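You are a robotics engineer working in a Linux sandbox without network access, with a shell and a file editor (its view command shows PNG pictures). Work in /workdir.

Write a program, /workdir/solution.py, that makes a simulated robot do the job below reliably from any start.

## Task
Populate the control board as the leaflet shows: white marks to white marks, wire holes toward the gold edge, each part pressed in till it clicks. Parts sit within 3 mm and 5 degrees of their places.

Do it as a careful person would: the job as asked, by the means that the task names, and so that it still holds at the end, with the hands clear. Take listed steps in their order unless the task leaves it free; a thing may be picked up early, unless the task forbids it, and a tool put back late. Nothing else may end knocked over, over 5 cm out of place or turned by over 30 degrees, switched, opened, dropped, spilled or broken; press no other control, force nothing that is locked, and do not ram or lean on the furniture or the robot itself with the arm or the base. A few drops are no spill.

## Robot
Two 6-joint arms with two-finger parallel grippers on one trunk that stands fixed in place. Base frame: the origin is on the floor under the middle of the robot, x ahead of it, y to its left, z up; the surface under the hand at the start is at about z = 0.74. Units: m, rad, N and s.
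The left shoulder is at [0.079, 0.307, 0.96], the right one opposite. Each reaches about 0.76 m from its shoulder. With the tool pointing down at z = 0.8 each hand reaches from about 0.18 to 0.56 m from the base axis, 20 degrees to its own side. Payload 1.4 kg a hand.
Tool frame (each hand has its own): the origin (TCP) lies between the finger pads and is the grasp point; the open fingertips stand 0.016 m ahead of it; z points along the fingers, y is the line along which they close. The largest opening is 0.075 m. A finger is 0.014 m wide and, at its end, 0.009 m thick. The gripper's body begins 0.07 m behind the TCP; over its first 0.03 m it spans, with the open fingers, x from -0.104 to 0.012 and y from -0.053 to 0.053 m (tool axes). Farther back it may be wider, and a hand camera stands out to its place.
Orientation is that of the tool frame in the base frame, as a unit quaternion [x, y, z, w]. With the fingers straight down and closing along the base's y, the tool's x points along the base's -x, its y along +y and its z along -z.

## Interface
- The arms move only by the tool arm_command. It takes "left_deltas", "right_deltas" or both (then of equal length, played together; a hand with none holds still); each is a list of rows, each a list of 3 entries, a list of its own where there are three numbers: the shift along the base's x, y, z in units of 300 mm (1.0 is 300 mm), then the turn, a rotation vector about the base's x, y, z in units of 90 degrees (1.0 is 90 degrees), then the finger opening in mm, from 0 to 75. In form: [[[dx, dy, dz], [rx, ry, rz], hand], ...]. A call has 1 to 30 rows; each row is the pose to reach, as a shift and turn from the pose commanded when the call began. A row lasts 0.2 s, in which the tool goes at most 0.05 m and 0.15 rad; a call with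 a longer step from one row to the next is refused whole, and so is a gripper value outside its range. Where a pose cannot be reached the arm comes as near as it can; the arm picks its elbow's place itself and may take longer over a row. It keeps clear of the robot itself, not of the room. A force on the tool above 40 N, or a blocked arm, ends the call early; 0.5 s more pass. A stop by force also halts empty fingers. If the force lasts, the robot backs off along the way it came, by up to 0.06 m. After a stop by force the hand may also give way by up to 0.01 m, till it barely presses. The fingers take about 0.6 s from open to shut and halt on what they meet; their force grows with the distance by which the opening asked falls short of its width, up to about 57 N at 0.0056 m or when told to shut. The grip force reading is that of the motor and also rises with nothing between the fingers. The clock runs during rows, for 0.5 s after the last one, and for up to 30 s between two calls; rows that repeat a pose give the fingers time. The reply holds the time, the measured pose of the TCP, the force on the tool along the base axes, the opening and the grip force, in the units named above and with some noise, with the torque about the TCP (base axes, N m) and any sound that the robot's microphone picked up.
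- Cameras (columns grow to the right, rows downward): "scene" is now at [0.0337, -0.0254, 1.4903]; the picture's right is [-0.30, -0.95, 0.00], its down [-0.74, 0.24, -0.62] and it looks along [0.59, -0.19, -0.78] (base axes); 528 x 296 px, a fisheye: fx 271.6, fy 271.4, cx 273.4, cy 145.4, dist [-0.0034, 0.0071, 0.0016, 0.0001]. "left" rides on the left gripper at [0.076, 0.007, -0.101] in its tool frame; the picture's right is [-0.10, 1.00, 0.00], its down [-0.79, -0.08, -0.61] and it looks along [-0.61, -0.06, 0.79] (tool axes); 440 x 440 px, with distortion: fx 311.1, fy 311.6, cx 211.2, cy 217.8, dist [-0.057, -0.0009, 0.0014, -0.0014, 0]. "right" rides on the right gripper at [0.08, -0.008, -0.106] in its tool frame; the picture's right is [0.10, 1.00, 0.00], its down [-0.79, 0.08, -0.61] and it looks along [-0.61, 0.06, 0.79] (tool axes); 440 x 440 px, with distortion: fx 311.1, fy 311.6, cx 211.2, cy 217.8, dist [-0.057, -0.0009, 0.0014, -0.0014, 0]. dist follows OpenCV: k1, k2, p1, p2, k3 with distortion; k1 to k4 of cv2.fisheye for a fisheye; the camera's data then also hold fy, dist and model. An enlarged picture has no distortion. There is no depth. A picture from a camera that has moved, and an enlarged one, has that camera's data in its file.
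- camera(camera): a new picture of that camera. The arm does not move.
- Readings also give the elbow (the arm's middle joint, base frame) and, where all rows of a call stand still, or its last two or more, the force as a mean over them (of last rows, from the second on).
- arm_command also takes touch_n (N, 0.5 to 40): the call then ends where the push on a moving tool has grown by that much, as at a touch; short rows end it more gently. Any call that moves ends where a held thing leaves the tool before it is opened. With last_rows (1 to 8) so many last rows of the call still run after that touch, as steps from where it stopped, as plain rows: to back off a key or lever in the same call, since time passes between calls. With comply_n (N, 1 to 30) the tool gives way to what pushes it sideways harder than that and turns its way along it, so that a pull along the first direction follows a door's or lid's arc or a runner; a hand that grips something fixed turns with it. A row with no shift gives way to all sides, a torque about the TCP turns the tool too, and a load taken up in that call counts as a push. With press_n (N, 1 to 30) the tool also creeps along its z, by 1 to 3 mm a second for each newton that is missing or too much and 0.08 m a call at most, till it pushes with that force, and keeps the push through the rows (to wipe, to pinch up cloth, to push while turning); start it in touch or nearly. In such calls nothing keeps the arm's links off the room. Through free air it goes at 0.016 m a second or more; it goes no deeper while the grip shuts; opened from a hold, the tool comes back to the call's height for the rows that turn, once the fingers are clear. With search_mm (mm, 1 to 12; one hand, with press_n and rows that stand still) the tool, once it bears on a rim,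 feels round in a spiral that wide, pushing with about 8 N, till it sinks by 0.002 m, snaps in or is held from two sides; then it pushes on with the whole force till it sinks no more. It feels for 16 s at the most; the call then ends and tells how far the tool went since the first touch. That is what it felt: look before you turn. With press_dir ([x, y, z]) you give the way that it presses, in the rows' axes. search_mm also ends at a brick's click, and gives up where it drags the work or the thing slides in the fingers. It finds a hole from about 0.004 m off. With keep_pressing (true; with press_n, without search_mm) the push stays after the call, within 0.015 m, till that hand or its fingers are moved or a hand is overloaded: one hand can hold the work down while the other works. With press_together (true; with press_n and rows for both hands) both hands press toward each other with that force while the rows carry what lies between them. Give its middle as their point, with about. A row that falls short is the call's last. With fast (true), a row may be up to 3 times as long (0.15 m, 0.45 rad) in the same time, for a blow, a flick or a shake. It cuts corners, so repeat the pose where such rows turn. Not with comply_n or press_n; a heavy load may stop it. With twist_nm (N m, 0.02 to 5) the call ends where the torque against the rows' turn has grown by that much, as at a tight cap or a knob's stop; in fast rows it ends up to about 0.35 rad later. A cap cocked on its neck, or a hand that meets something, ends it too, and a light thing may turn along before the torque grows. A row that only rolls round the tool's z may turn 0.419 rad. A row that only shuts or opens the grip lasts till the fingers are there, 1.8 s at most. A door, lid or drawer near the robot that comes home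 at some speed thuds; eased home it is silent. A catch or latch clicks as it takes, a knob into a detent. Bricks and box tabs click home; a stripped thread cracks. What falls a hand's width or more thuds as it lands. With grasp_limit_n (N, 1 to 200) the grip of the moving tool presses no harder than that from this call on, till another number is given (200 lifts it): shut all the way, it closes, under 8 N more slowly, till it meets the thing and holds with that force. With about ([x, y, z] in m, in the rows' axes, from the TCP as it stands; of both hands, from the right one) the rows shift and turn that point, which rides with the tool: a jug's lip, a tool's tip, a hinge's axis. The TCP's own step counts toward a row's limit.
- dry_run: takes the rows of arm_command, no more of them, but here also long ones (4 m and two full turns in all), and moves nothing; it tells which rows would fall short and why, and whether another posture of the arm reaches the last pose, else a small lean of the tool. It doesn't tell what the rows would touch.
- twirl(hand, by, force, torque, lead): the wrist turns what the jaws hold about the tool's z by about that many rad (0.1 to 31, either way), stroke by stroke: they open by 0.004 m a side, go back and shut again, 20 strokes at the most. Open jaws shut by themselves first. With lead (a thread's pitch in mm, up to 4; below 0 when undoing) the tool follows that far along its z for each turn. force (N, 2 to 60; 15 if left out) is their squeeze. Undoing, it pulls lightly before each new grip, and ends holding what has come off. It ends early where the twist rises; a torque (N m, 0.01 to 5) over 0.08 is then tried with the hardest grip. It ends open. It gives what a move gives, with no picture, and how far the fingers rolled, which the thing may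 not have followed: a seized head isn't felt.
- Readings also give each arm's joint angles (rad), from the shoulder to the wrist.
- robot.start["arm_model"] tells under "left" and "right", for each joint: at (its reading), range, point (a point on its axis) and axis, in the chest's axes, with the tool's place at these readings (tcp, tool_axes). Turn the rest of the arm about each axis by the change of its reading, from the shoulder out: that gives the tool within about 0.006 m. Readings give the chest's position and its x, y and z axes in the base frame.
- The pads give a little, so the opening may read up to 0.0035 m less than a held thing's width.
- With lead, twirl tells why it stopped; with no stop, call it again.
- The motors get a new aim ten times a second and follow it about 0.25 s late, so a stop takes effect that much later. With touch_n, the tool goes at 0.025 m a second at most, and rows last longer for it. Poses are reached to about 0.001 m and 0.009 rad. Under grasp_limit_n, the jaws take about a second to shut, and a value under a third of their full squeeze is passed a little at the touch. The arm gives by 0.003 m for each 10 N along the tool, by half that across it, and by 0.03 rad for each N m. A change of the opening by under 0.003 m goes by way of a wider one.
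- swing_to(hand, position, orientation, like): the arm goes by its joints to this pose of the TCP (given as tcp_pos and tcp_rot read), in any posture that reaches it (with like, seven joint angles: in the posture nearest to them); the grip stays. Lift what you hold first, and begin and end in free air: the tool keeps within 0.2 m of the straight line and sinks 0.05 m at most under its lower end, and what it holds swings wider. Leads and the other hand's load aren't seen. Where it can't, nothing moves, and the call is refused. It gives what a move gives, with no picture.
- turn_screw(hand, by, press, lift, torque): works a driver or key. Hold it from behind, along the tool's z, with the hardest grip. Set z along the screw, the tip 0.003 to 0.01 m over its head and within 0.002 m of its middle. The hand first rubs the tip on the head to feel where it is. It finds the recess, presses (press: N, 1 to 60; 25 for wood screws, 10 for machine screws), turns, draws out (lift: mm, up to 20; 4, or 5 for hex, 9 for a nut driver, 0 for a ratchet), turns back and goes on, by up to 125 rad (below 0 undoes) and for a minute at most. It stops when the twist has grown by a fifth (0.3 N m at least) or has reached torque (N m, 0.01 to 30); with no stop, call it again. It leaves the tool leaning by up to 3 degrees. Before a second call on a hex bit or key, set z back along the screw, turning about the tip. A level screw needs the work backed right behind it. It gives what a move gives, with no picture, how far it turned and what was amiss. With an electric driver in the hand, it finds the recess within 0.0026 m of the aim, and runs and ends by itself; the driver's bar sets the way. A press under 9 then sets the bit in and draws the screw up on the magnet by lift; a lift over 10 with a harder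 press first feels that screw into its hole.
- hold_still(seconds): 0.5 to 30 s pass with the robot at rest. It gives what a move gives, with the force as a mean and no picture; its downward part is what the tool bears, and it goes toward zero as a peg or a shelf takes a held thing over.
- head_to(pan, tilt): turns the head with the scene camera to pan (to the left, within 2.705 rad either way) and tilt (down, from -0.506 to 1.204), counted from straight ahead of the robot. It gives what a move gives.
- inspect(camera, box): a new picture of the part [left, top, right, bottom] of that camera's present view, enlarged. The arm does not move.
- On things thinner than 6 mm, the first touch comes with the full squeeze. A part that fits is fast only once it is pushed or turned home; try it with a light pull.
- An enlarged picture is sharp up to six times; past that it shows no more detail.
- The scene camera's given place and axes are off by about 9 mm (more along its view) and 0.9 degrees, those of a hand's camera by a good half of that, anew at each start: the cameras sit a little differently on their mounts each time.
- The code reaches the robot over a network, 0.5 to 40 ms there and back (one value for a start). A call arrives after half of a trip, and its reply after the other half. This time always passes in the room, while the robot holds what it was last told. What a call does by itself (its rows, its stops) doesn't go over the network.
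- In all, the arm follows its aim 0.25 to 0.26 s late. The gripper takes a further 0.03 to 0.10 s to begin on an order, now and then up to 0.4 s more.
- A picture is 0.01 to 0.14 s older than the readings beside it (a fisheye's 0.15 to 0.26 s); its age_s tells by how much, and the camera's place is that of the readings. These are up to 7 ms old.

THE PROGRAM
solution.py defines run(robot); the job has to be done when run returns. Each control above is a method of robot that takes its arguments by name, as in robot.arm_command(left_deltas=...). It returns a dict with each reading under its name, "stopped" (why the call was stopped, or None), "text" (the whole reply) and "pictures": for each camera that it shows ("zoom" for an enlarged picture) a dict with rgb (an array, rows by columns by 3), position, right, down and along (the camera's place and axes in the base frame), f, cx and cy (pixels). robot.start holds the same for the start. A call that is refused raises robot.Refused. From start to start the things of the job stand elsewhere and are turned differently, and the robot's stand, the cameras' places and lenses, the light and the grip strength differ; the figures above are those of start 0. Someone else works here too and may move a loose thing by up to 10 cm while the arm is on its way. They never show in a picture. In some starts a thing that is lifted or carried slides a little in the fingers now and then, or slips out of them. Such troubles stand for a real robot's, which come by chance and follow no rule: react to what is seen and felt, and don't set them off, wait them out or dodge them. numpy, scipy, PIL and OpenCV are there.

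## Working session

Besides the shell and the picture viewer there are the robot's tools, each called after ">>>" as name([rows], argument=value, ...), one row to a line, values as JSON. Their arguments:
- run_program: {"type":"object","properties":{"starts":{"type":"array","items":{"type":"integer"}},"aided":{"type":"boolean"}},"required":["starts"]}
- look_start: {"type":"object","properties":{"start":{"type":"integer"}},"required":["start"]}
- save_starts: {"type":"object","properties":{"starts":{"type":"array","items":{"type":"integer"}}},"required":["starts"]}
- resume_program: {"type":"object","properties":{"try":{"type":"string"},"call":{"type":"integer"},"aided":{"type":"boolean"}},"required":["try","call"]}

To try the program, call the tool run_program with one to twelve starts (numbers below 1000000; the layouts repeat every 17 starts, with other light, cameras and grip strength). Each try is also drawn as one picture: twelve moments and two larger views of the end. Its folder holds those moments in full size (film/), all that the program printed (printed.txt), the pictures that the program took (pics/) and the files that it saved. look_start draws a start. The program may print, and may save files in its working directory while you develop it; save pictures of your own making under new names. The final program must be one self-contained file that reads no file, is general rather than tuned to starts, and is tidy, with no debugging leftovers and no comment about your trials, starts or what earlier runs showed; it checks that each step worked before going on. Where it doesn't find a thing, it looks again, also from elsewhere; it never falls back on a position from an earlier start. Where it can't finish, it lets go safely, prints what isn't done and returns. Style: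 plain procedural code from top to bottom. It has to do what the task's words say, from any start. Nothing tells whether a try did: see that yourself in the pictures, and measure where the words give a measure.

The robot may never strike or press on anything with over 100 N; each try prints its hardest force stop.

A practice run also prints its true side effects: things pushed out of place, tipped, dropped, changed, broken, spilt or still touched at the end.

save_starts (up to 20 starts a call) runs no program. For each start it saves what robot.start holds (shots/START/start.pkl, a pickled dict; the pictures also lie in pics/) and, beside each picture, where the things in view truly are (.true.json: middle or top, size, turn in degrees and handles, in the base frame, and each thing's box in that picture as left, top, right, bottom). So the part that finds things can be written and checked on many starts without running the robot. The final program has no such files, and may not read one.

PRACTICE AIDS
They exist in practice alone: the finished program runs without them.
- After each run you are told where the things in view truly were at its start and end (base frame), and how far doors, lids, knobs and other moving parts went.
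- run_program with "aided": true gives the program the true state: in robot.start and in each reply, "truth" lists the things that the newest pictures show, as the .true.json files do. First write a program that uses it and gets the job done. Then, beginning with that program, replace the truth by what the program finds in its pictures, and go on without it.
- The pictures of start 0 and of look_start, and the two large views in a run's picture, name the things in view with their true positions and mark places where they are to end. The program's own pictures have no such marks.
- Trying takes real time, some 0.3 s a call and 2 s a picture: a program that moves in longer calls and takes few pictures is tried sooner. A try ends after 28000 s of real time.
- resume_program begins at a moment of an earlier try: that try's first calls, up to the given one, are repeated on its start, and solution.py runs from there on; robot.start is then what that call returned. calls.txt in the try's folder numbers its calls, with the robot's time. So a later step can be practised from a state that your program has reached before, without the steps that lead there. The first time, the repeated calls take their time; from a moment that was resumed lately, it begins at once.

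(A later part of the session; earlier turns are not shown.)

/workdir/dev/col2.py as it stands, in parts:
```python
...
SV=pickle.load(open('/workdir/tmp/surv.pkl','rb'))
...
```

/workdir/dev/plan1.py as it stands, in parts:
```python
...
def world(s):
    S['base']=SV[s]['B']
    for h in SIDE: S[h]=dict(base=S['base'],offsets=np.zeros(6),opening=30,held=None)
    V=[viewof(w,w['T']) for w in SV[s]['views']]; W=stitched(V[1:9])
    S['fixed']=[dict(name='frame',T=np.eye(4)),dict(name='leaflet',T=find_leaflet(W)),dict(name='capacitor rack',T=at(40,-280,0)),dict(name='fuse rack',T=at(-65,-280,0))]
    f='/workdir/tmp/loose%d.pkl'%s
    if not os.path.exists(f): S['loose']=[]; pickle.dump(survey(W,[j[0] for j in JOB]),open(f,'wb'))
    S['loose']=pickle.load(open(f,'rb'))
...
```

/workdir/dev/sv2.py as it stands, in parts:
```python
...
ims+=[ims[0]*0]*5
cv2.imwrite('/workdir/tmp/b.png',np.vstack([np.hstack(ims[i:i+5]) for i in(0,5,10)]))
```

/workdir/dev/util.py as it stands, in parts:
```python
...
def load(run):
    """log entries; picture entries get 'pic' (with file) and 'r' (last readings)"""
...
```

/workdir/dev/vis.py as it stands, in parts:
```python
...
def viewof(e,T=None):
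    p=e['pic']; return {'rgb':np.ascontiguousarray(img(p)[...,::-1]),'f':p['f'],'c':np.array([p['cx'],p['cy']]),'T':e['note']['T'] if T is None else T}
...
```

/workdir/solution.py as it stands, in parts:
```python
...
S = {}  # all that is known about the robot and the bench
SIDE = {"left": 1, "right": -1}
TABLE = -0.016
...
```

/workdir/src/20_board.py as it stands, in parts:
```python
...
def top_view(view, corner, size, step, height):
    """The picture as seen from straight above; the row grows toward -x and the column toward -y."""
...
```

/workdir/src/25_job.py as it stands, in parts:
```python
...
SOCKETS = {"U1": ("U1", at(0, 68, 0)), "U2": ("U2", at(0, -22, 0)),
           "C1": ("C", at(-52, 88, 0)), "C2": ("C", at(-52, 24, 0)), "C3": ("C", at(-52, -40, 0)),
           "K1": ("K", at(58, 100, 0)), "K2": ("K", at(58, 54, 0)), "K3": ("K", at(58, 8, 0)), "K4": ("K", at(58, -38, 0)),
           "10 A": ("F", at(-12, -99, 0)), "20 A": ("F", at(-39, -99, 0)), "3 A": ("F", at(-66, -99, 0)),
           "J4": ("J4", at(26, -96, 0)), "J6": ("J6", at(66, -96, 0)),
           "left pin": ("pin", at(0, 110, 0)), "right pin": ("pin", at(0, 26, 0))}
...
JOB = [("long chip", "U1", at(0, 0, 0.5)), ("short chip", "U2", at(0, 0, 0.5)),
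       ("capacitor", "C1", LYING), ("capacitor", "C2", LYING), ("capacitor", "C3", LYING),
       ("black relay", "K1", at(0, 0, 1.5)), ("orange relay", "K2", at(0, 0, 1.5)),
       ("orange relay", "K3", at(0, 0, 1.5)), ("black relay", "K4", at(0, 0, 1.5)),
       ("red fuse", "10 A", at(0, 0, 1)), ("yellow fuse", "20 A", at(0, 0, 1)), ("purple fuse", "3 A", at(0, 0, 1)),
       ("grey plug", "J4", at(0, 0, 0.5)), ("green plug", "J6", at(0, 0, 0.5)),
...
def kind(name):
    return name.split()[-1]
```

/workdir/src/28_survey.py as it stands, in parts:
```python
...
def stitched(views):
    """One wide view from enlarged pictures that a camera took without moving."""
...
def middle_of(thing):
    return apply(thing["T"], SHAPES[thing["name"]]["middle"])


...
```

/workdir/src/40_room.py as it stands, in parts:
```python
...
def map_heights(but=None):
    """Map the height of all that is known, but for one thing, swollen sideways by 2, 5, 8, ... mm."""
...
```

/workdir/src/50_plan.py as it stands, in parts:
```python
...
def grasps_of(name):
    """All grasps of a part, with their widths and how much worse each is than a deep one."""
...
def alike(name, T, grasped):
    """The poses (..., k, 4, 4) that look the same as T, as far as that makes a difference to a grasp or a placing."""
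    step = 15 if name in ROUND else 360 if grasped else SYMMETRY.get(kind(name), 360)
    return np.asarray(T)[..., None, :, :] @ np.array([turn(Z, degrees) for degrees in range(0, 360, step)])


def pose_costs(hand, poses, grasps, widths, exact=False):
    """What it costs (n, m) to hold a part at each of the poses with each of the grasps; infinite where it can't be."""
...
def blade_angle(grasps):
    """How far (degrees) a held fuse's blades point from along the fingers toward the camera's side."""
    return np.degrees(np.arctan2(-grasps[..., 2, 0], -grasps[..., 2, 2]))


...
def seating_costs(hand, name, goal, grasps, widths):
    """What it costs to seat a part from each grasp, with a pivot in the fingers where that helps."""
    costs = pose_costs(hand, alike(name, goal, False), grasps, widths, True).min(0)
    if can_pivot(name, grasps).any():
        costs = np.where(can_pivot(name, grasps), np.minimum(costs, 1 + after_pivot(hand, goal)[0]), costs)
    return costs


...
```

View /workdir/start0/pics/000_scene.png

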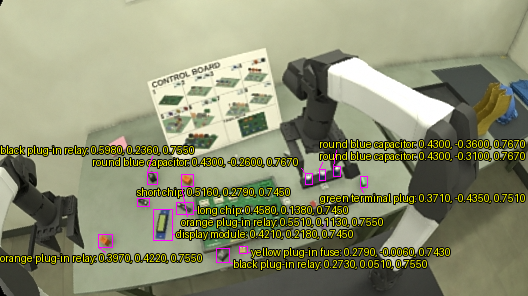

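```bash
cd /workdir && cat dev/util.py dev/show.py dev/vis.py dev/col2.py dev/sv1.py dev/exp4.py dev/exp5.py; ls tmp | head -80; ls runs/010_start0 runs/010_start0/pics | head -60
```

```text
import sys,glob,pickle,json,os
import numpy as np,cv2
from scipy.spatial.transform import Rotation as Rot
sys.path.insert(0,'/workdir/dev')
from mont import mont
np.set_printoptions(precision=4,suppress=True,linewidth=200)
def rv(v): return Rot.from_rotvec(v).as_matrix()
def lg(R): return Rot.from_matrix(R).as_rotvec()
def load(run):
    """log entries; picture entries get 'pic' (with file) and 'r' (last readings)"""
    d=glob.glob('/workdir/runs/'+run)[0]
    L=pickle.load(open(d+'/log.pkl','rb'))
    fs=[f for f in sorted(glob.glob(d+'/pics/*.png'),key=lambda f:int(os.path.basename(f).split('_')[0])) if not os.path.basename(f).startswith('000_')]
    i=0;r=L['start']
    for e in L['log']:
        if 'left_tcp_pos' in e: r=e
        e['r']=r
        for c,p in e['pics'].items():
            e['pic']=dict(p,file=fs[i]);i+=1
    assert i==len(fs),(i,len(fs))
    return L
def img(p): return cv2.imread(p['file'])
def camof(p): return np.array([p['right'],p['down'],p['along']]).T,np.array(p['position'])
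import sys
exec(open('/workdir/dev/util.py').read())
def pick(run,tag,idx=None):
    L=load(run); E=[e for e in L['log'] if 'pic' in e and e['tag'] and tag in e['tag']]
    return [E[i] for i in idx if i<len(E)] if idx is not None else E
if __name__=='__main__':
    fs=[]
    for a in sys.argv[4:]:
        tag,_,idx=a.partition(':')
        E=pick(sys.argv[1],tag,[int(i) for i in idx.split(',')] if idx else None); print(tag,len(E))
        fs+=[e['pic']['file'] for e in E]
    mont(fs,'/workdir/tmp/a.png',int(sys.argv[2]),int(sys.argv[3]))
exec(open('/workdir/dev/util.py').read())
for f in sorted(glob.glob('/workdir/src/*.py')): exec(compile(open(f).read(),f,'exec'))
from show import pick
def viewof(e,T=None):
    p=e['pic']; return {'rgb':np.ascontiguousarray(img(p)[...,::-1]),'f':p['f'],'c':np.array([p['cx'],p['cy']]),'T':e['note']['T'] if T is None else T}
def draw(v,items,k=2,gain=1.0):
    im=cv2.resize(np.uint8(np.clip(255*(v['rgb'][...,::-1]/255.)**(1/gain),0,255)),None,fx=k,fy=k,interpolation=cv2.INTER_CUBIC)
    for i,(b,T) in enumerate(items):
        P,n,_=outline(v,b,T)
        for p in project(v,P): cv2.circle(im,tuple(np.int32(((p+0.5)*k-0.5)*16)),16*k//2,[(0,0,255),(255,0,255),(255,255,0)][i%3],-1,cv2.LINE_AA,4)
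    return im
def fit_dims(build,p,obs,free,steps=(4,2,2,1,1),doubt=None,verbose=True,sig=1.0):
    """obs: list of [view,T]; build(p)->list of solids. poses are refitted per view under doubt"""
    p=dict(p); p0=dict(p); prior=[o[1] for o in obs]
    for step in steps:
        sol=build(p); b=shape(*sol); V=np.vstack([s[0] for s in sol])
        # barycentric coordinates of the samples on vertex pairs
        E=b['edges'];pts=E[:,0]*1e3;dirs=E[:,1]; own=np.repeat(np.arange(len(sol)),[len(s[0]) for s in sol])
        ij=np.zeros((len(pts),2),int);tt=np.zeros(len(pts))
        cnt=[len(shape(s)['edges']) for s in sol]; eo=np.repeat(np.arange(len(sol)),cnt)
        for n in range(len(pts)):
            idx=np.flatnonzero(own==eo[n]);d=V[idx]-pts[n];s=d@dirs[n];on=norm(d-s[:,None]*dirs[n])<1e-3
            i=idx[on][s[on].argmin()];j=idx[on][s[on].argmax()];ij[n]=i,j;tt[n]=-s[on].min()/(s[on].max()-s[on].min())
        D=[]
        for k in free:
            dV=(np.vstack([s[0] for s in build(dict(p,**{k:p[k]+0.01}))])-V)/0.01*1e-3
            D.append(dV[ij[:,0]]*(1-tt[:,None])+dV[ij[:,1]]*tt[:,None])
        D=np.stack(D,-1); M=[]
        for v,T in obs:
            P,N,idx=outline(v,b,T)
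            if len(P)<10: M.append(None);continue
            off,st=edges_near(v,project(v,P),N,step); J=(N[:,:,None]*pixel_slopes(v,P,T[:3,3])).sum(1)
            M.append((off,st,J,np.einsum('na,nak->nk',J[:,3:]@T[:3,:3],D[idx])))
        nf=len(free);x=np.zeros(nf+6*len(obs));W=np.linalg.inv(doubt)
        for width in step*np.array([3,2.5,2,1.5,1.2,1,.8,.8]):
            H=np.zeros((len(x),)*2);g=np.zeros(len(x));H[:nf,:nf]=np.eye(nf)/sig**2;g[:nf]=-(np.array([p[k]-p0[k] for k in free])+x[:nf])/sig**2
            sc=[]
            for i,m in enumerate(M):
                sl=np.r_[:nf,nf+6*i:nf+6*i+6];H[np.ix_(sl[nf:],sl[nf:])]+=W;g[sl[nf:]]-=W@(gap(prior[i],obs[i][1])+x[sl[nf:]])
                if m is None: continue
                off,st,J,K=m;A=np.c_[K,J];miss=off-(A@x[sl])[:,None];like=st*np.exp(-.5*(miss/width)**2)
                tr=0.2*like*like.max(1,keepdims=True)/(like.sum(1,keepdims=True)+.05)/(0.8*step)**2
                H[np.ix_(sl,sl)]+=A.T@(A*tr.sum(1,keepdims=True));g[sl]+=A.T@(tr*miss).sum(1);sc.append((st*np.exp(-.5*(miss/1.5/step)**2)).max(1).mean())
            x+=np.linalg.solve(H,g)
        for k,d in zip(free,x): p[k]+=d
        for i,o in enumerate(obs): o[1]=nudge(o[1],x[nf+6*i:nf+6*i+6])
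    sd=np.sqrt(np.diag(np.linalg.inv(H)))
    if verbose: print(' '.join('%s=%.2f(%.2f)'%(k,p[k],s) for k,s in zip(free,sd)),'| n',len(obs),'score %.2f'%np.mean(sc))
    return p
exec(open('/workdir/dev/vis.py').read())
SV=pickle.load(open('/workdir/tmp/surv.pkl','rb'))
NM={'round blue capacitor':'capacitor','black plug-in relay':'black relay','orange plug-in relay':'orange relay','white spacer':'spacer','green terminal plug':'green plug','grey terminal plug':'grey plug','display module':'display'}
def model_name(n): return NM.get(n,n.replace('plug-in ',''))
def true_pose(t,sgn):
    n=model_name(t['name']); b=SHAPES[n]
    R=turn(Z,t['yaw']+sgn*90)
    if 'fuse' in n: R=R@turn(Y,90)
    return pose(t['centre'])@R@pose(-b["middle"])
if __name__=='__main__':
  OUT=[];ims=[]
  for s in range(17):
    V=[viewof(w,w['T']) for w in SV[s]['views'][:9]]
    for t in SV[s]['things']:
        n=model_name(t['name']); b=SHAPES[n]
        px=[project(v,t['centre']) for v in V]; k=np.argmax([min(p.min(),528-p.max()) for p in px]); v=V[k]
        if min(px[k].min(),528-px[k].max())<30: print('edge',s,n); continue
        best=[]
        for sgn in(1,-1):
            T,_,sc=fit_shape(v,b,true_pose(t,sgn),np.diag([.001,.001,.03,.002,.002,.0003])**2,(2,1,1))
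            P=apply(T,b['faces'][:,0]); N=b['faces'][:,1]@T[:3,:3].T; ray=v['T'][:3,3]-P; ok=(N*ray).sum(1)/norm(ray)>0.3; ok[ok]=in_sight(v,b,T,P[ok])
            p=np.int32(np.round(project(v,P[ok]))); c=np.float32(v['rgb'][p[:,1],p[:,0]])
            u,w=np.int32(px[k]); patch=v['rgb'][max(0,w-90):w+90,max(0,u-90):u+90].reshape(-1,3)
            tab=np.median(patch[(patch[:,1]>np.percentile(patch[:,1],40))],0)
            best.append(dict(s=s,n=n,k=k,T=T,sgn=sgn,sc=sc,c=c,tab=tab,paint=b['paints'][ok],nz=N[ok,2],d=gap(true_pose(t,sgn),T)))
        OUT.append(best)
  pickle.dump(OUT,open('/workdir/tmp/col.pkl','wb'))
  for n in SHAPES:
    B=[o for o in OUT if o[0]['n']==n]
    if not B: continue
    print(n,len(B),'score',np.mean([[x['sc'] for x in o] for o in B],0))
    for i in(0,1):
        print('   shift',np.median([o[i]['d'][3:5] for o in B],0)*1e3,np.std([o[i]['d'][3:5] for o in B],0)*1e3,{p:np.round(np.median(np.vstack([x['c'][x['paint']==p]/x['tab'] for x in(o[i] for o in B)]),0),2).tolist() for p in set(SHAPES[n]['paints'].tolist()) if any((o[i]['paint']==p).any() for o in B)})
exec(open('/workdir/dev/col2.py').read().split("if __name__")[0])
import time
ims=[]
for s in map(int,sys.argv[1:]):
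    t0=time.time()
    V=[viewof(w,w['T']) for w in SV[s]['views']]
    S['fixed']=[dict(name='frame',T=np.eye(4))]; S['loose']=[]
    W=stitched(V[1:9]); L=find_leaflet(W); S['fixed'].append(dict(name='leaflet',T=L))
    racks=survey(W,['capacitor rack','fuse rack']); S['fixed']+=racks; t1=time.time()
    F=survey(W,[j[0] for j in JOB])
    msg=[]
    for t in SV[s]['things']:
        n=model_name(t['name']); c=[f for f in F if f['name']==n and norm(middle_of(f)-t['centre'])<0.003]
        if not c: msg.append('MISS '+n); continue
        a=np.degrees(gap(true_pose(t,-1 if 'fuse' in n else 1),c[0]['T'])[:3])
        if 'relay' in n or n=='display': a[2]=(a[2]+90)%180-90
        if n in ROUND: a[2]=0
        if norm(a)>3: msg.append('ANG %s %s'%(n,a))
    print(s,len(F),'%.1f %.1f s'%(t1-t0,time.time()-t1),[(r['name'][:3],np.round(r['T'][:2,3]*1e3,1).tolist(),round(float(r['score']),2)) for r in racks],'min',min((round(float(f['score']),2),f['name']) for f in F),msg,flush=True)
    ims.append(cv2.resize(draw(V[-1],[(SHAPES['leaflet'],L)],4),(400,400),interpolation=cv2.INTER_AREA))
    p=np.int32(project(V[-1],apply(L,[[0,-.21,TABLE],[0,.21,TABLE],[.15,.21,.26],[.15,-.21,.26]]))*400/528); cv2.polylines(ims[-1],[p],True,(0,0,255),1)
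ims+=[ims[0]*0]*10
cv2.imwrite('/workdir/tmp/a%s.png'%sys.argv[1],np.vstack([np.hstack(ims[i:i+5]) for i in(0,5)]))
def resync(h): S[h]["aim"] = forward(h, joints(h))[0]
def touch(h, T, low):
    go(h, raised(T, low + 0.04)); go(h, raised(T, low + 0.012))
    A = S[h]["aim"]
    r = call("arm_command", **{h + "_deltas": [[[0, 0, -0.004 * i / 0.3], [0, 0, 0], S[h]["opening"]] for i in range(1, 14)]}, touch_n=5)
    resync(h)
    B = tool(h); note(T=B)
    print(S["tag"], "%.1f" % ((B[2, 3] - TABLE) * 1e3), "up in tool", B[2, :3], np.array(r[h + "_ft_force"]), np.array(r[h + "_ft_torque"]), r["stopped"])
    go(h, raised(T, low + 0.05))
def run(robot):
    start_up(robot, n=10, hands=("right",))
    h = "right"
    eye = S["scene"][:3, 3]
    P = apply(S["base"], [0.36, -0.16, 1.0])
    v = (P - eye) / norm(P - eye)
    go(h, ready(h))
    # side views
    for o in (20,):
        S[h]["opening"] = o
        for name, ax in (("x", 0), ("y", 1)):
            best = None
            for a in range(0, 360, 10):
                for s in (1, -1):
                    u = np.cross(v, Y); u /= norm(u); z = rot(v * np.radians(a)) @ u
                    R = np.c_[s * v, np.cross(z, s * v), z] if ax == 0 else np.c_[np.cross(s * v, z), s * v, z]
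                    T = pose(P, R)
                    if path_ok(h, T, 0.1) and (best is None or room(h, T) > best[0]): best = room(h, T), T
            if best is None: print("none", name); continue
            go(h, best[1])
            S["tag"] = "side" + name
            for back, rad in ((0, 0.03), (0.05, 0.08), (0.09, 0.16)):
                w = zoom("scene", apply(tool(h), [0, 0, -back]), rad); note(T=inv(tool(h)) @ S["scene"] @ inv(given_pose(S["now"]["pictures"]["scene"]) if False else np.eye(4)), tool=tool(h), given=w["given"])
            S["tag"] = None
            go(h, ready(h))
    P = apply(S["base"], [0.44, -0.43, 0.74])
    go(h, pose(P + [0, 0, 0.1]) @ ori(0))
    for o in (0, 20):
        S[h]["opening"] = o
        for t in (0, 10, 20, 30, 40, 45, 50, 55, 60):
            S["tag"] = "cam %d %d" % (o, t)
            touch(h, pose(P + [0.03, 0, 0]) @ ori(0, -t), 0.016 + max(0, t - 44) * 0.0024)
    go(h, pose(P + [0, 0, 0.1]) @ ori(0))
    for t in (0, 10, 20, 30, 35, 40, 45, 50):
        S["tag"] = "body %d" % t
        touch(h, pose(P + [0, -0.03, 0]) @ turn(X, -t) @ ori(90), 0.016 + max(0, t - 36) * 0.0024)
    for o in (0, 20):
        S[h]["opening"] = o
        for t in (15, 30, 45, 55):
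            S["tag"] = "side %d %d" % (o, t)
            touch(h, pose(P + [0, -0.03, 0]) @ turn(X, -t) @ ori(0), 0.026 + max(0, t - 40) * 0.001)
def resync(h): S[h]["aim"] = forward(h, joints(h))[0]
def touch(h, T, low):
    go(h, raised(T, low + 0.03)); go(h, raised(T, low + 0.012))
    A = S[h]["aim"]
    r = call("arm_command", **{h + "_deltas": [[[0, 0, -0.002 * i / 0.3], [0, 0, 0], S[h]["opening"]] for i in range(1, 28)]}, touch_n=5)
    resync(h)
    B = tool(h); note(T=B)
    r = call("arm_command", **{h + "_deltas": [[[0, 0, 0], [0, 0, 0], S[h]["opening"]]] * 8}, press_n=5, press_dir=[0, 0, -1])
    resync(h); C = tool(h)
    print(S["tag"], "%.1f %.1f" % ((B[2, 3] - TABLE) * 1e3, (C[2, 3] - TABLE) * 1e3), "up in tool", B[2, :3], np.array(r[h + "_ft_force"]), np.array(r[h + "_ft_torque"]), "lever", np.cross(r[h + "_ft_force"], r[h + "_ft_torque"]) / norm(r[h + "_ft_force"]) ** 2 * 1e3)
    go(h, raised(T, low + 0.04))
def run(robot):
    start_up(robot, n=10, hands=("right",))
    h = "right"
    go(h, ready(h))
    P = apply(S["base"], [0.42, -0.43, 0.74])
    go(h, pose(P + [0, 0, 0.1]) @ ori(0))
    for o, yaw in ((20, 90), (0, 60)):
        S[h]["opening"] = o
        for t in (0, 12, 18, 22, 26, 30, 34, 38, 42, 46):
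            S["tag"] = "body %d %d" % (o, t)
            touch(h, pose(P + [0, -0.03, 0]) @ turn(Z, yaw) @ ori(0, t), 0.016 + max(0, t - 30) * 0.0015)
    go(h, pose(P + [0, 0, 0.1]) @ ori(0))
    for t in (54, 57, 60, 65, 70):
        S["tag"] = "cam %d" % t
        touch(h, pose(P + [0.05, 0, 0]) @ ori(0, -t), 0.016 + max(0, t - 52) * 0.0024)
    print(S["now"]["text"])
a.png
a0.png
a9.png
b.png
col.pkl
layouts.pkl
loose0.pkl
loose12.pkl
loose15.pkl
loose6.pkl
loose8.pkl
loose9.pkl
m.py
mont0.png
mont1.png
mosaic.png
o1.txt
o2.txt
reg0.pkl
reg1.pkl
reg2.pkl
surv.pkl
trunk.pkl
vias.txt
runs/010_start0:
calls.txt
film
film.png
log.pkl
pics
printed.txt
solution.py

runs/010_start0/pics:
000_left.json
000_left.png
000_right.json
000_right.png
000_scene.json
000_scene.png
005_scene.json
005_scene.png
006_zoom.json
006_zoom.png
010_zoom.json
010_zoom.png
012_zoom.json
012_zoom.png
015_zoom.json
015_zoom.png
018_zoom.json
018_zoom.png
020_zoom.json
020_zoom.png
022_zoom.json
022_zoom.png
025_zoom.json
025_zoom.png
027_zoom.json
027_zoom.png
034_zoom.json
034_zoom.png
037_zoom.json
037_zoom.png
039_zoom.json
039_zoom.png
042_zoom.json
042_zoom.png
044_zoom.json
044_zoom.png
047_zoom.json
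047_zoom.png
050_zoom.json
050_zoom.png
052_zoom.json
052_zoom.png
059_zoom.json
059_zoom.png
060_zoom.json
060_zoom.png
061_zoom.json
061_zoom.png
063_zoom.json
063_zoom.png
```

```bash
cd /workdir && python3 - <<'E'
exec(open('/workdir/dev/vis.py').read())
L=load('010_start0')
from collections import Counter
print(Counter(e['tag'] for e in L['log'] if 'pic' in e))
e=[e for e in L['log'] if e['name']=='arm_command'][5]
print(e['text']); print(e.keys())
E
cat dev/mont.py; cat dev/surv0.py; ls runs/005_start0/pics | head -40; cat runs/010_start0/calls.txt | head -20
```

```text
Counter({'reg': 27, 'fingers': 24, None: 18, 'round blue capacitor': 13, 'P1': 7, 'orange plug-in relay': 6, 'white spacer': 6, 'U1': 5, 'long chip': 5, 'black plug-in relay': 5, 'display module': 5, 'red plug-in fuse': 5, 'C1': 4, 'short chip': 4, 'J4': 4, 'C3': 4, 'purple plug-in fuse': 4, 'green terminal plug': 4, 'K1': 3, 'U2': 3, 'yellow plug-in fuse': 3, 'F2': 3, 'F3': 3, 'grey terminal plug': 3, 'K2': 2, 'P2': 2, 'J6': 2, 'F1': 2, 'K3': 1, 'K4': 1})
time: 22.7
left_tcp_pos: [0.3972, 0.0014, 0.8537]
left_tcp_rot: [-0.462, 0.883, -0.045, -0.072]
left_ft_force: [-0.3, -0.9, -0.2]
left_ft_torque: [-0.01, -0.03, -0.01]
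left_finger_gap: 0.0748
left_finger_force: 0.1
left_joint angles: [0.567, 0.761, 0.0, 1.319, 1.058, 1.403, 1.532]
left_elbow: [0.23, 0.1943, 1.1531]
right_tcp_pos: [0.1198, -0.5619, 0.9985]
right_tcp_rot: [0.606, 0.795, -0.003, 0.002]
right_ft_force: [0.0, 2.1, -1.2]
right_ft_torque: [-0.03, 0.02, -0.01]
right_finger_gap: 0.0751
right_finger_force: 0.1
right_joint angles: [-1.335, 0.15, 0.0, 1.59, 1.396, 1.574, -0.031]
right_elbow: [0.0753, -0.3579, 1.2199]
left joints allow a turn about the tool's z of: [3.665, -0.349]
chest position: [-0.0006, -0.0003, 0.9602]
chest axes: [[1.0, 0.0, 0.0], [0.0, 1.0, 0.0], [0.0, 0.0, 1.0]]
head pan, tilt: [0.0, 1.0]
dict_keys(['stopped', 'text', 'time', 'left_tcp_pos', 'left_tcp_rot', 'left_ft_force', 'left_ft_torque', 'left_finger_gap', 'left_finger_force', 'left_joint angles', 'left_elbow', 'right_tcp_pos', 'right_tcp_rot', 'right_ft_force', 'right_ft_torque', 'right_finger_gap', 'right_finger_force', 'right_joint angles', 'right_elbow', "left joints allow a turn about the tool's z of", 'chest position', 'chest axes', 'head pan, tilt', 'truth', 'pics', 'name', 'args', 'real', 'n', 'tag', 'scene', 'arms', 'r'])
import sys,cv2,numpy as np,glob,os
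def mont(files,out,cols=3,size=528,label=True):
    ims=[]
    for f in files:
        im=cv2.imread(f) if isinstance(f,str) else f
        s=size/max(im.shape[:2]); im=cv2.resize(im,None,fx=s,fy=s,interpolation=cv2.INTER_CUBIC if s>1 else cv2.INTER_AREA)
        c=np.zeros((size,size,3),np.uint8); c[:im.shape[0],:im.shape[1]]=im[:size,:size]
        if label and isinstance(f,str): cv2.putText(c,os.path.basename(f)[:-4],(3,14),0,0.5,(0,0,255),1)
        ims.append(c)
    while len(ims)%cols: ims.append(ims[0]*0)
    cv2.imwrite(out,np.vstack([np.hstack(ims[i:i+cols]) for i in range(0,len(ims),cols)]))
if __name__=='__main__':
    run=glob.glob(f'/workdir/runs/{int(sys.argv[1]):03d}_*')[0]
    cols=int(sys.argv[2]);size=int(sys.argv[3])
    fs=[]
    for n in sys.argv[4:]: fs+=sorted(glob.glob(f'{run}/pics/{int(n):03d}_*.png'))
    mont(fs,'/workdir/tmp/a.png',cols,size)
exec(open('/workdir/dev/vis.py').read())
LAY=pickle.load(open('/workdir/tmp/layouts.pkl','rb'))
OUT={}
for s in range(17):
    L=load(('005' if s<9 else '006')+'_start%d'%s); E=[e for e in L['log'] if 'pic' in e and e['name']=='inspect']
    B=pose([-LAY[s]['board'][0],-LAY[s]['board'][1],-0.756])
    v=viewof(E[0],B@given_pose(E[0]['pic']))
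    f=register(v,spread(0.03,0.03),0.04)
    corr=f[0]['T']@inv(given_pose(E[0]['pic']))
    OUT[s]=dict(views=[dict(pic=e['pic'],T=corr@given_pose(e['pic'])) for e in E],things=[dict(t,centre=apply(B,t['centre'])) for t in LAY[s]['things']],B=B)
    print(s,len(E),np.sqrt(np.diag(f[1]))[3:]*1e3,[round(e['pic']['f']) for e in E])
pickle.dump(OUT,open('/workdir/tmp/surv.pkl','wb'))
ims=[]
for s in (0,9):
    acc=np.zeros((620,1200,3),np.uint8)
    for w in OUT[s]['views'][-2::-1]:
        t=top_view(viewof(w,w['T']),np.array([0.40,0.6]),(0.62,1.2),0.001,TABLE);m=cv2.erode(np.uint8(t.sum(2)>0),np.ones((5,5)))>0;acc[m]=t[m]
    ims.append(acc[...,::-1])
cv2.imwrite('/workdir/tmp/a.png',np.vstack(ims))
000_left.json
000_left.png
000_right.json
000_right.png
000_scene.json
000_scene.png
005_scene.json
005_scene.png
006_zoom.json
006_zoom.png
007_zoom.json
007_zoom.png
008_zoom.json
008_zoom.png
009_zoom.json
009_zoom.png
010_zoom.json
010_zoom.png
011_zoom.json
011_zoom.png
012_zoom.json
012_zoom.png
013_zoom.json
013_zoom.png
014_zoom.json
014_zoom.png
015_zoom.json
015_zoom.png
1 2.6 s arm_command
2 5.9 s arm_command
3 7.1 s head_to
4 7.1 s camera
5 7.2 s inspect
6 11.7 s arm_command
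7 13.8 s arm_command
8 13.8 s inspect
9 17.4 s arm_command
10 17.4 s inspect
11 22.7 s arm_command
12 22.7 s inspect
13 27.8 s arm_command
14 27.8 s inspect
15 30.3 s arm_command
16 30.3 s inspect
17 32.4 s arm_command
18 32.5 s inspect
19 37.6 s arm_command
20 37.6 s inspect
```

View /workdir/runs/005_start0/pics/006_zoom.png

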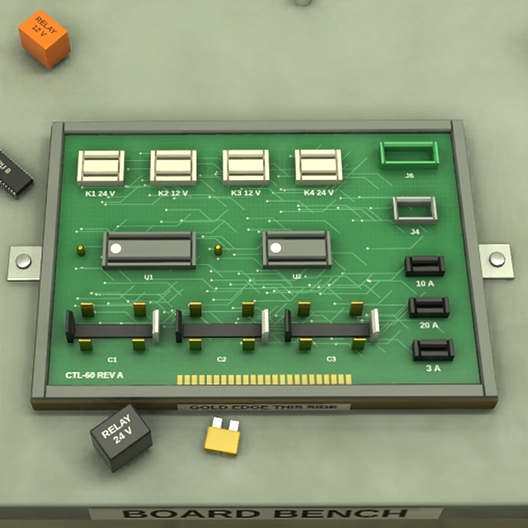

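```bash
cd /workdir && cat > dev/plan2.py <<'E'
exec(open('/workdir/dev/plan1.py').read().split("if __name__")[0])
for s in map(int,sys.argv[1:]):
    world(s); print('layout',s,'base',S['base'][:3,3])
    for name,sock,seat in JOB:
        goal=SOCKETS[sock][1]@seat
        ths=[t for t in S['loose'] if t['name']==name]
        if kind(name) in('capacitor','fuse'):
          grasps,widths,flaws=grasps_of(name)
          for th in ths:
            map_heights(th)
            poses=alike(name,th['T'],True)
            for h in SIDE:
                p=(pose_costs(h,poses,grasps,widths)+flaws).min(0); q=seating_costs(h,name,goal,grasps,widths)
                ang=np.round(blade_angle(grasps)).astype(int)
                def rng(c):
                    a=ang[np.isfinite(c)]; 
                    if not len(a): return '-'
                    a=np.unique(a); cuts=np.flatnonzero(np.diff(a)>6)
                    return ' '.join('%d..%d'%(x[0],x[-1]) for x in np.split(a,cuts+1))
                print(sock,np.round(middle_of(th)[:2]*1e3),h[0],'pick',rng(p),'| seat',rng(q),'| both %.1f'%(p+q).min())
        th=ths[0]
        S['loose']=[t for t in S['loose'] if t is not th]; S['fixed'].append(dict(name=name,T=goal))
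E
OMP_NUM_THREADS=1 timeout 500 python3 dev/plan2.py 0 6 8 2>&1 | cut -c1-170
```

```text
Traceback (most recent call last):
  File "/workdir/dev/plan2.py", line 1, in <module>
    exec(open('/workdir/dev/plan1.py').read().split("if __name__")[0])
    ~~~~^^^^^^^^^^^^^^^^^^^^^^^^^^^^^^^^^^^^^^^^^^^^^^^^^^^^^^^^^^^^^^
  File "<string>", line 1
    exec(open('/workdir/dev/col2.py').read().split("
                                                   ^
SyntaxError: unterminated string literal (detected at line 1)
```

```bash
cd /workdir && sed -i '1s/.*/exec(open("\/workdir\/dev\/plan1.py").read().split("\\nif __name__")[0])/' dev/plan2.py && OMP_NUM_THREADS=1 timeout 500 python3 dev/plan2.py 0 6 8 2>&1 | cut -c1-170
```

```text
layout 0 base [-0.39   0.03  -0.756]
C1 [  40. -231.] l pick 45..60 | seat 110..145 | both inf
C1 [  40. -231.] r pick -40..60 | seat -80..-45 | both inf
C1 [  40. -331.] l pick - | seat 110..145 | both inf
C1 [  40. -331.] r pick -55..55 | seat -80..-45 | both inf
C1 [  40. -280.] l pick - | seat 110..145 | both inf
C1 [  40. -280.] r pick -50..55 | seat -80..-45 | both inf
C2 [  40. -331.] l pick - | seat 110..145 | both inf
C2 [  40. -331.] r pick -55..55 | seat -80..-40 | both 2.2
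C2 [  40. -280.] l pick 60..60 | seat 110..145 | both inf
C2 [  40. -280.] r pick -50..60 | seat -80..-40 | both inf
C3 [  40. -280.] l pick 60..60 | seat 110..135 | both inf
C3 [  40. -280.] r pick -50..60 | seat -80..-40 | both inf
10 A [ -35. -225.] l pick - | seat 15..115 | both inf
10 A [ -35. -225.] r pick - | seat -30..115 | both inf
20 A [-111.   23.] l pick - | seat -35..-20 10..115 | both inf
20 A [-111.   23.] r pick 100..100 | seat -30..115 | both 2.1
3 A [-113. -223.] l pick - | seat -35..-5 5..115 | both inf
3 A [-113. -223.] r pick -100..-90 | seat -30..115 | both inf
layout 6 base [-0.34  -0.12  -0.756]
C1 [  40. -230.] l pick -45..55 | seat -80..-75 110..145 | both inf
C1 [  40. -230.] r pick -50..60 | seat -70..-45 | both inf
C1 [  40. -280.] l pick -45..-30 20..60 | seat -80..-75 110..145 | both inf
C1 [  40. -280.] r pick -50..60 | seat -70..-45 | both inf
C1 [  40. -330.] l pick -45..-30 30..60 | seat -80..-75 110..145 | both inf
C1 [  40. -330.] r pick -55..60 | seat -70..-45 | both inf
C2 [  40. -280.] l pick -45..-15 20..60 | seat 110..145 | both inf
C2 [  40. -280.] r pick -50..60 | seat -80..-40 | both inf
C2 [  40. -330.] l pick -45..-30 30..60 | seat 110..145 | both inf
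C2 [  40. -330.] r pick -55..60 | seat -80..-40 | both 2.2
C3 [  40. -330.] l pick -45..-30 30..60 | seat 110..135 | both inf
C3 [  40. -330.] r pick -55..60 | seat -80..-35 | both 2.2
10 A [-117. -187.] l pick -110..-100 | seat -25..115 | both inf
10 A [-117. -187.] r pick -115..-105 | seat -20..115 | both inf
20 A [-135. -114.] l pick - | seat -25..115 | both inf
20 A [-135. -114.] r pick - | seat -20..115 | both inf
3 A [ -93. -322.] l pick - | seat -30..115 | both inf
3 A [ -93. -322.] r pick - | seat -15..115 | both inf
layout 8 base [-0.49  -0.12  -0.756]
C1 [  40. -230.] l pick 35..60 | seat -80..-60 110..145 | both inf
C1 [  40. -230.] r pick -40..60 | seat -45..-45 | both inf
C1 [  41. -330.] l pick 50..55 | seat -80..-60 110..145 | both inf
C1 [  41. -330.] r pick -45..60 | seat -45..-45 | both inf
C1 [  40. -280.] l pick 40..55 | seat -80..-60 110..145 | both inf
C1 [  40. -280.] r pick -45..60 | seat -45..-45 | both inf
C2 [  41. -330.] l pick 50..55 | seat -80..-75 110..145 | both inf
C2 [  41. -330.] r pick -45..60 | seat -60..-40 | both inf
C2 [  40. -280.] l pick 40..55 | seat -80..-75 110..145 | both inf
C2 [  40. -280.] r pick -50..60 | seat -60..-40 | both inf
C3 [  40. -280.] l pick 40..55 | seat 110..135 | both inf
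C3 [  40. -280.] r pick -50..60 | seat -75..-35 | both inf
10 A [  96. -232.] l pick - | seat -30..-15 5..115 | both inf
10 A [  96. -232.] r pick - | seat 15..115 | both inf
20 A [ 138. -359.] l pick - | seat -5..115 | both inf
20 A [ 138. -359.] r pick 115..135 | seat 5..115 | both 1.7
3 A [139. -63.] l pick - | seat -10..115 | both inf
3 A [139. -63.] r pick - | seat 0..115 | both inf
```

```bash
cd /workdir && cat > dev/plan3.py <<'E'
exec(open('/workdir/dev/plan1.py').read().split("\nif __name__")[0])
ims=[]
for s in range(17):
    V=[viewof(w,w['T']) for w in SV[s]['views']]; W=stitched(V[1:9])
    t=top_view(W,np.array([0.22,0.12]),(0.40,0.56),0.0012,TABLE+0.003)
    t=np.ascontiguousarray(t[...,::-1]); cv2.putText(t,'%d base %s'%(s,np.round(SV[s]['B'][:2,3]*1e3)),(5,20),0,0.6,(0,0,255),2)
    ims.append(t)
    print(s,[(t['name'][:3],np.round(t['centre'][:2]*1e3).astype(int).tolist(),round(t['yaw'])) for t in SV[s]['things'] if 'fuse' in t['name']])
ims.append(ims[0]*0)
cv2.imwrite('/workdir/tmp/a.png',np.vstack([np.hstack(ims[i:i+3]) for i in (0,3,6)]))
cv2.imwrite('/workdir/tmp/b.png',np.vstack([np.hstack(ims[i:i+3]) for i in (9,12,15)]))
E
OMP_NUM_THREADS=1 timeout 500 python3 dev/plan3.py
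```

```text
0 [('red', [-36, -224], -169), ('yel', [-111, 24], -101), ('pur', [-113, -223], -62)]
1 [('yel', [-121, -15], 3), ('pur', [-92, -462], -151), ('red', [241, -309], 112)]
2 [('red', [-36, -180], 97), ('yel', [-100, -189], 77), ('pur', [170, -18], 53)]
3 [('red', [-29, -433], -173), ('yel', [-13, -195], -98), ('pur', [-91, -449], -151)]
4 [('red', [54, -426], 98), ('yel', [-8, -193], 109), ('pur', [202, -178], -153)]
5 [('red', [227, -267], -46), ('yel', [-91, -383], -37), ('pur', [-133, -245], -25)]
6 [('red', [-117, -187], -164), ('yel', [-135, -114], 100), ('pur', [-93, -322], -61)]
7 [('yel', [-11, -200], 110), ('pur', [134, -70], 107), ('red', [186, -193], 78)]
8 [('pur', [138, -64], 1), ('red', [95, -232], -161), ('yel', [138, -360], 63)]
9 [('red', [0, -200], 45), ('yel', [-39, -261], 123), ('pur', [-71, -401], 126)]
10 [('red', [-102, -316], 157), ('yel', [104, -236], 15), ('pur', [119, -369], -167)]
11 [('red', [97, -384], -27), ('yel', [144, -30], -8), ('pur', [197, -95], 175)]
12 [('red', [-107, -199], 159), ('yel', [58, -176], -45), ('pur', [-73, -389], 83)]
13 [('red', [215, -298], 22), ('yel', [115, 24], -115), ('pur', [198, -55], -110)]
14 [('red', [126, -169], -53), ('yel', [224, 0], 148), ('pur', [174, -356], 24)]
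15 [('yel', [185, -113], -180), ('red', [129, -254], -132), ('pur', [180, -216], -5)]
16 [('red', [207, -345], 43), ('yel', [164, 38], 76), ('pur', [43, -379], -56)]
```

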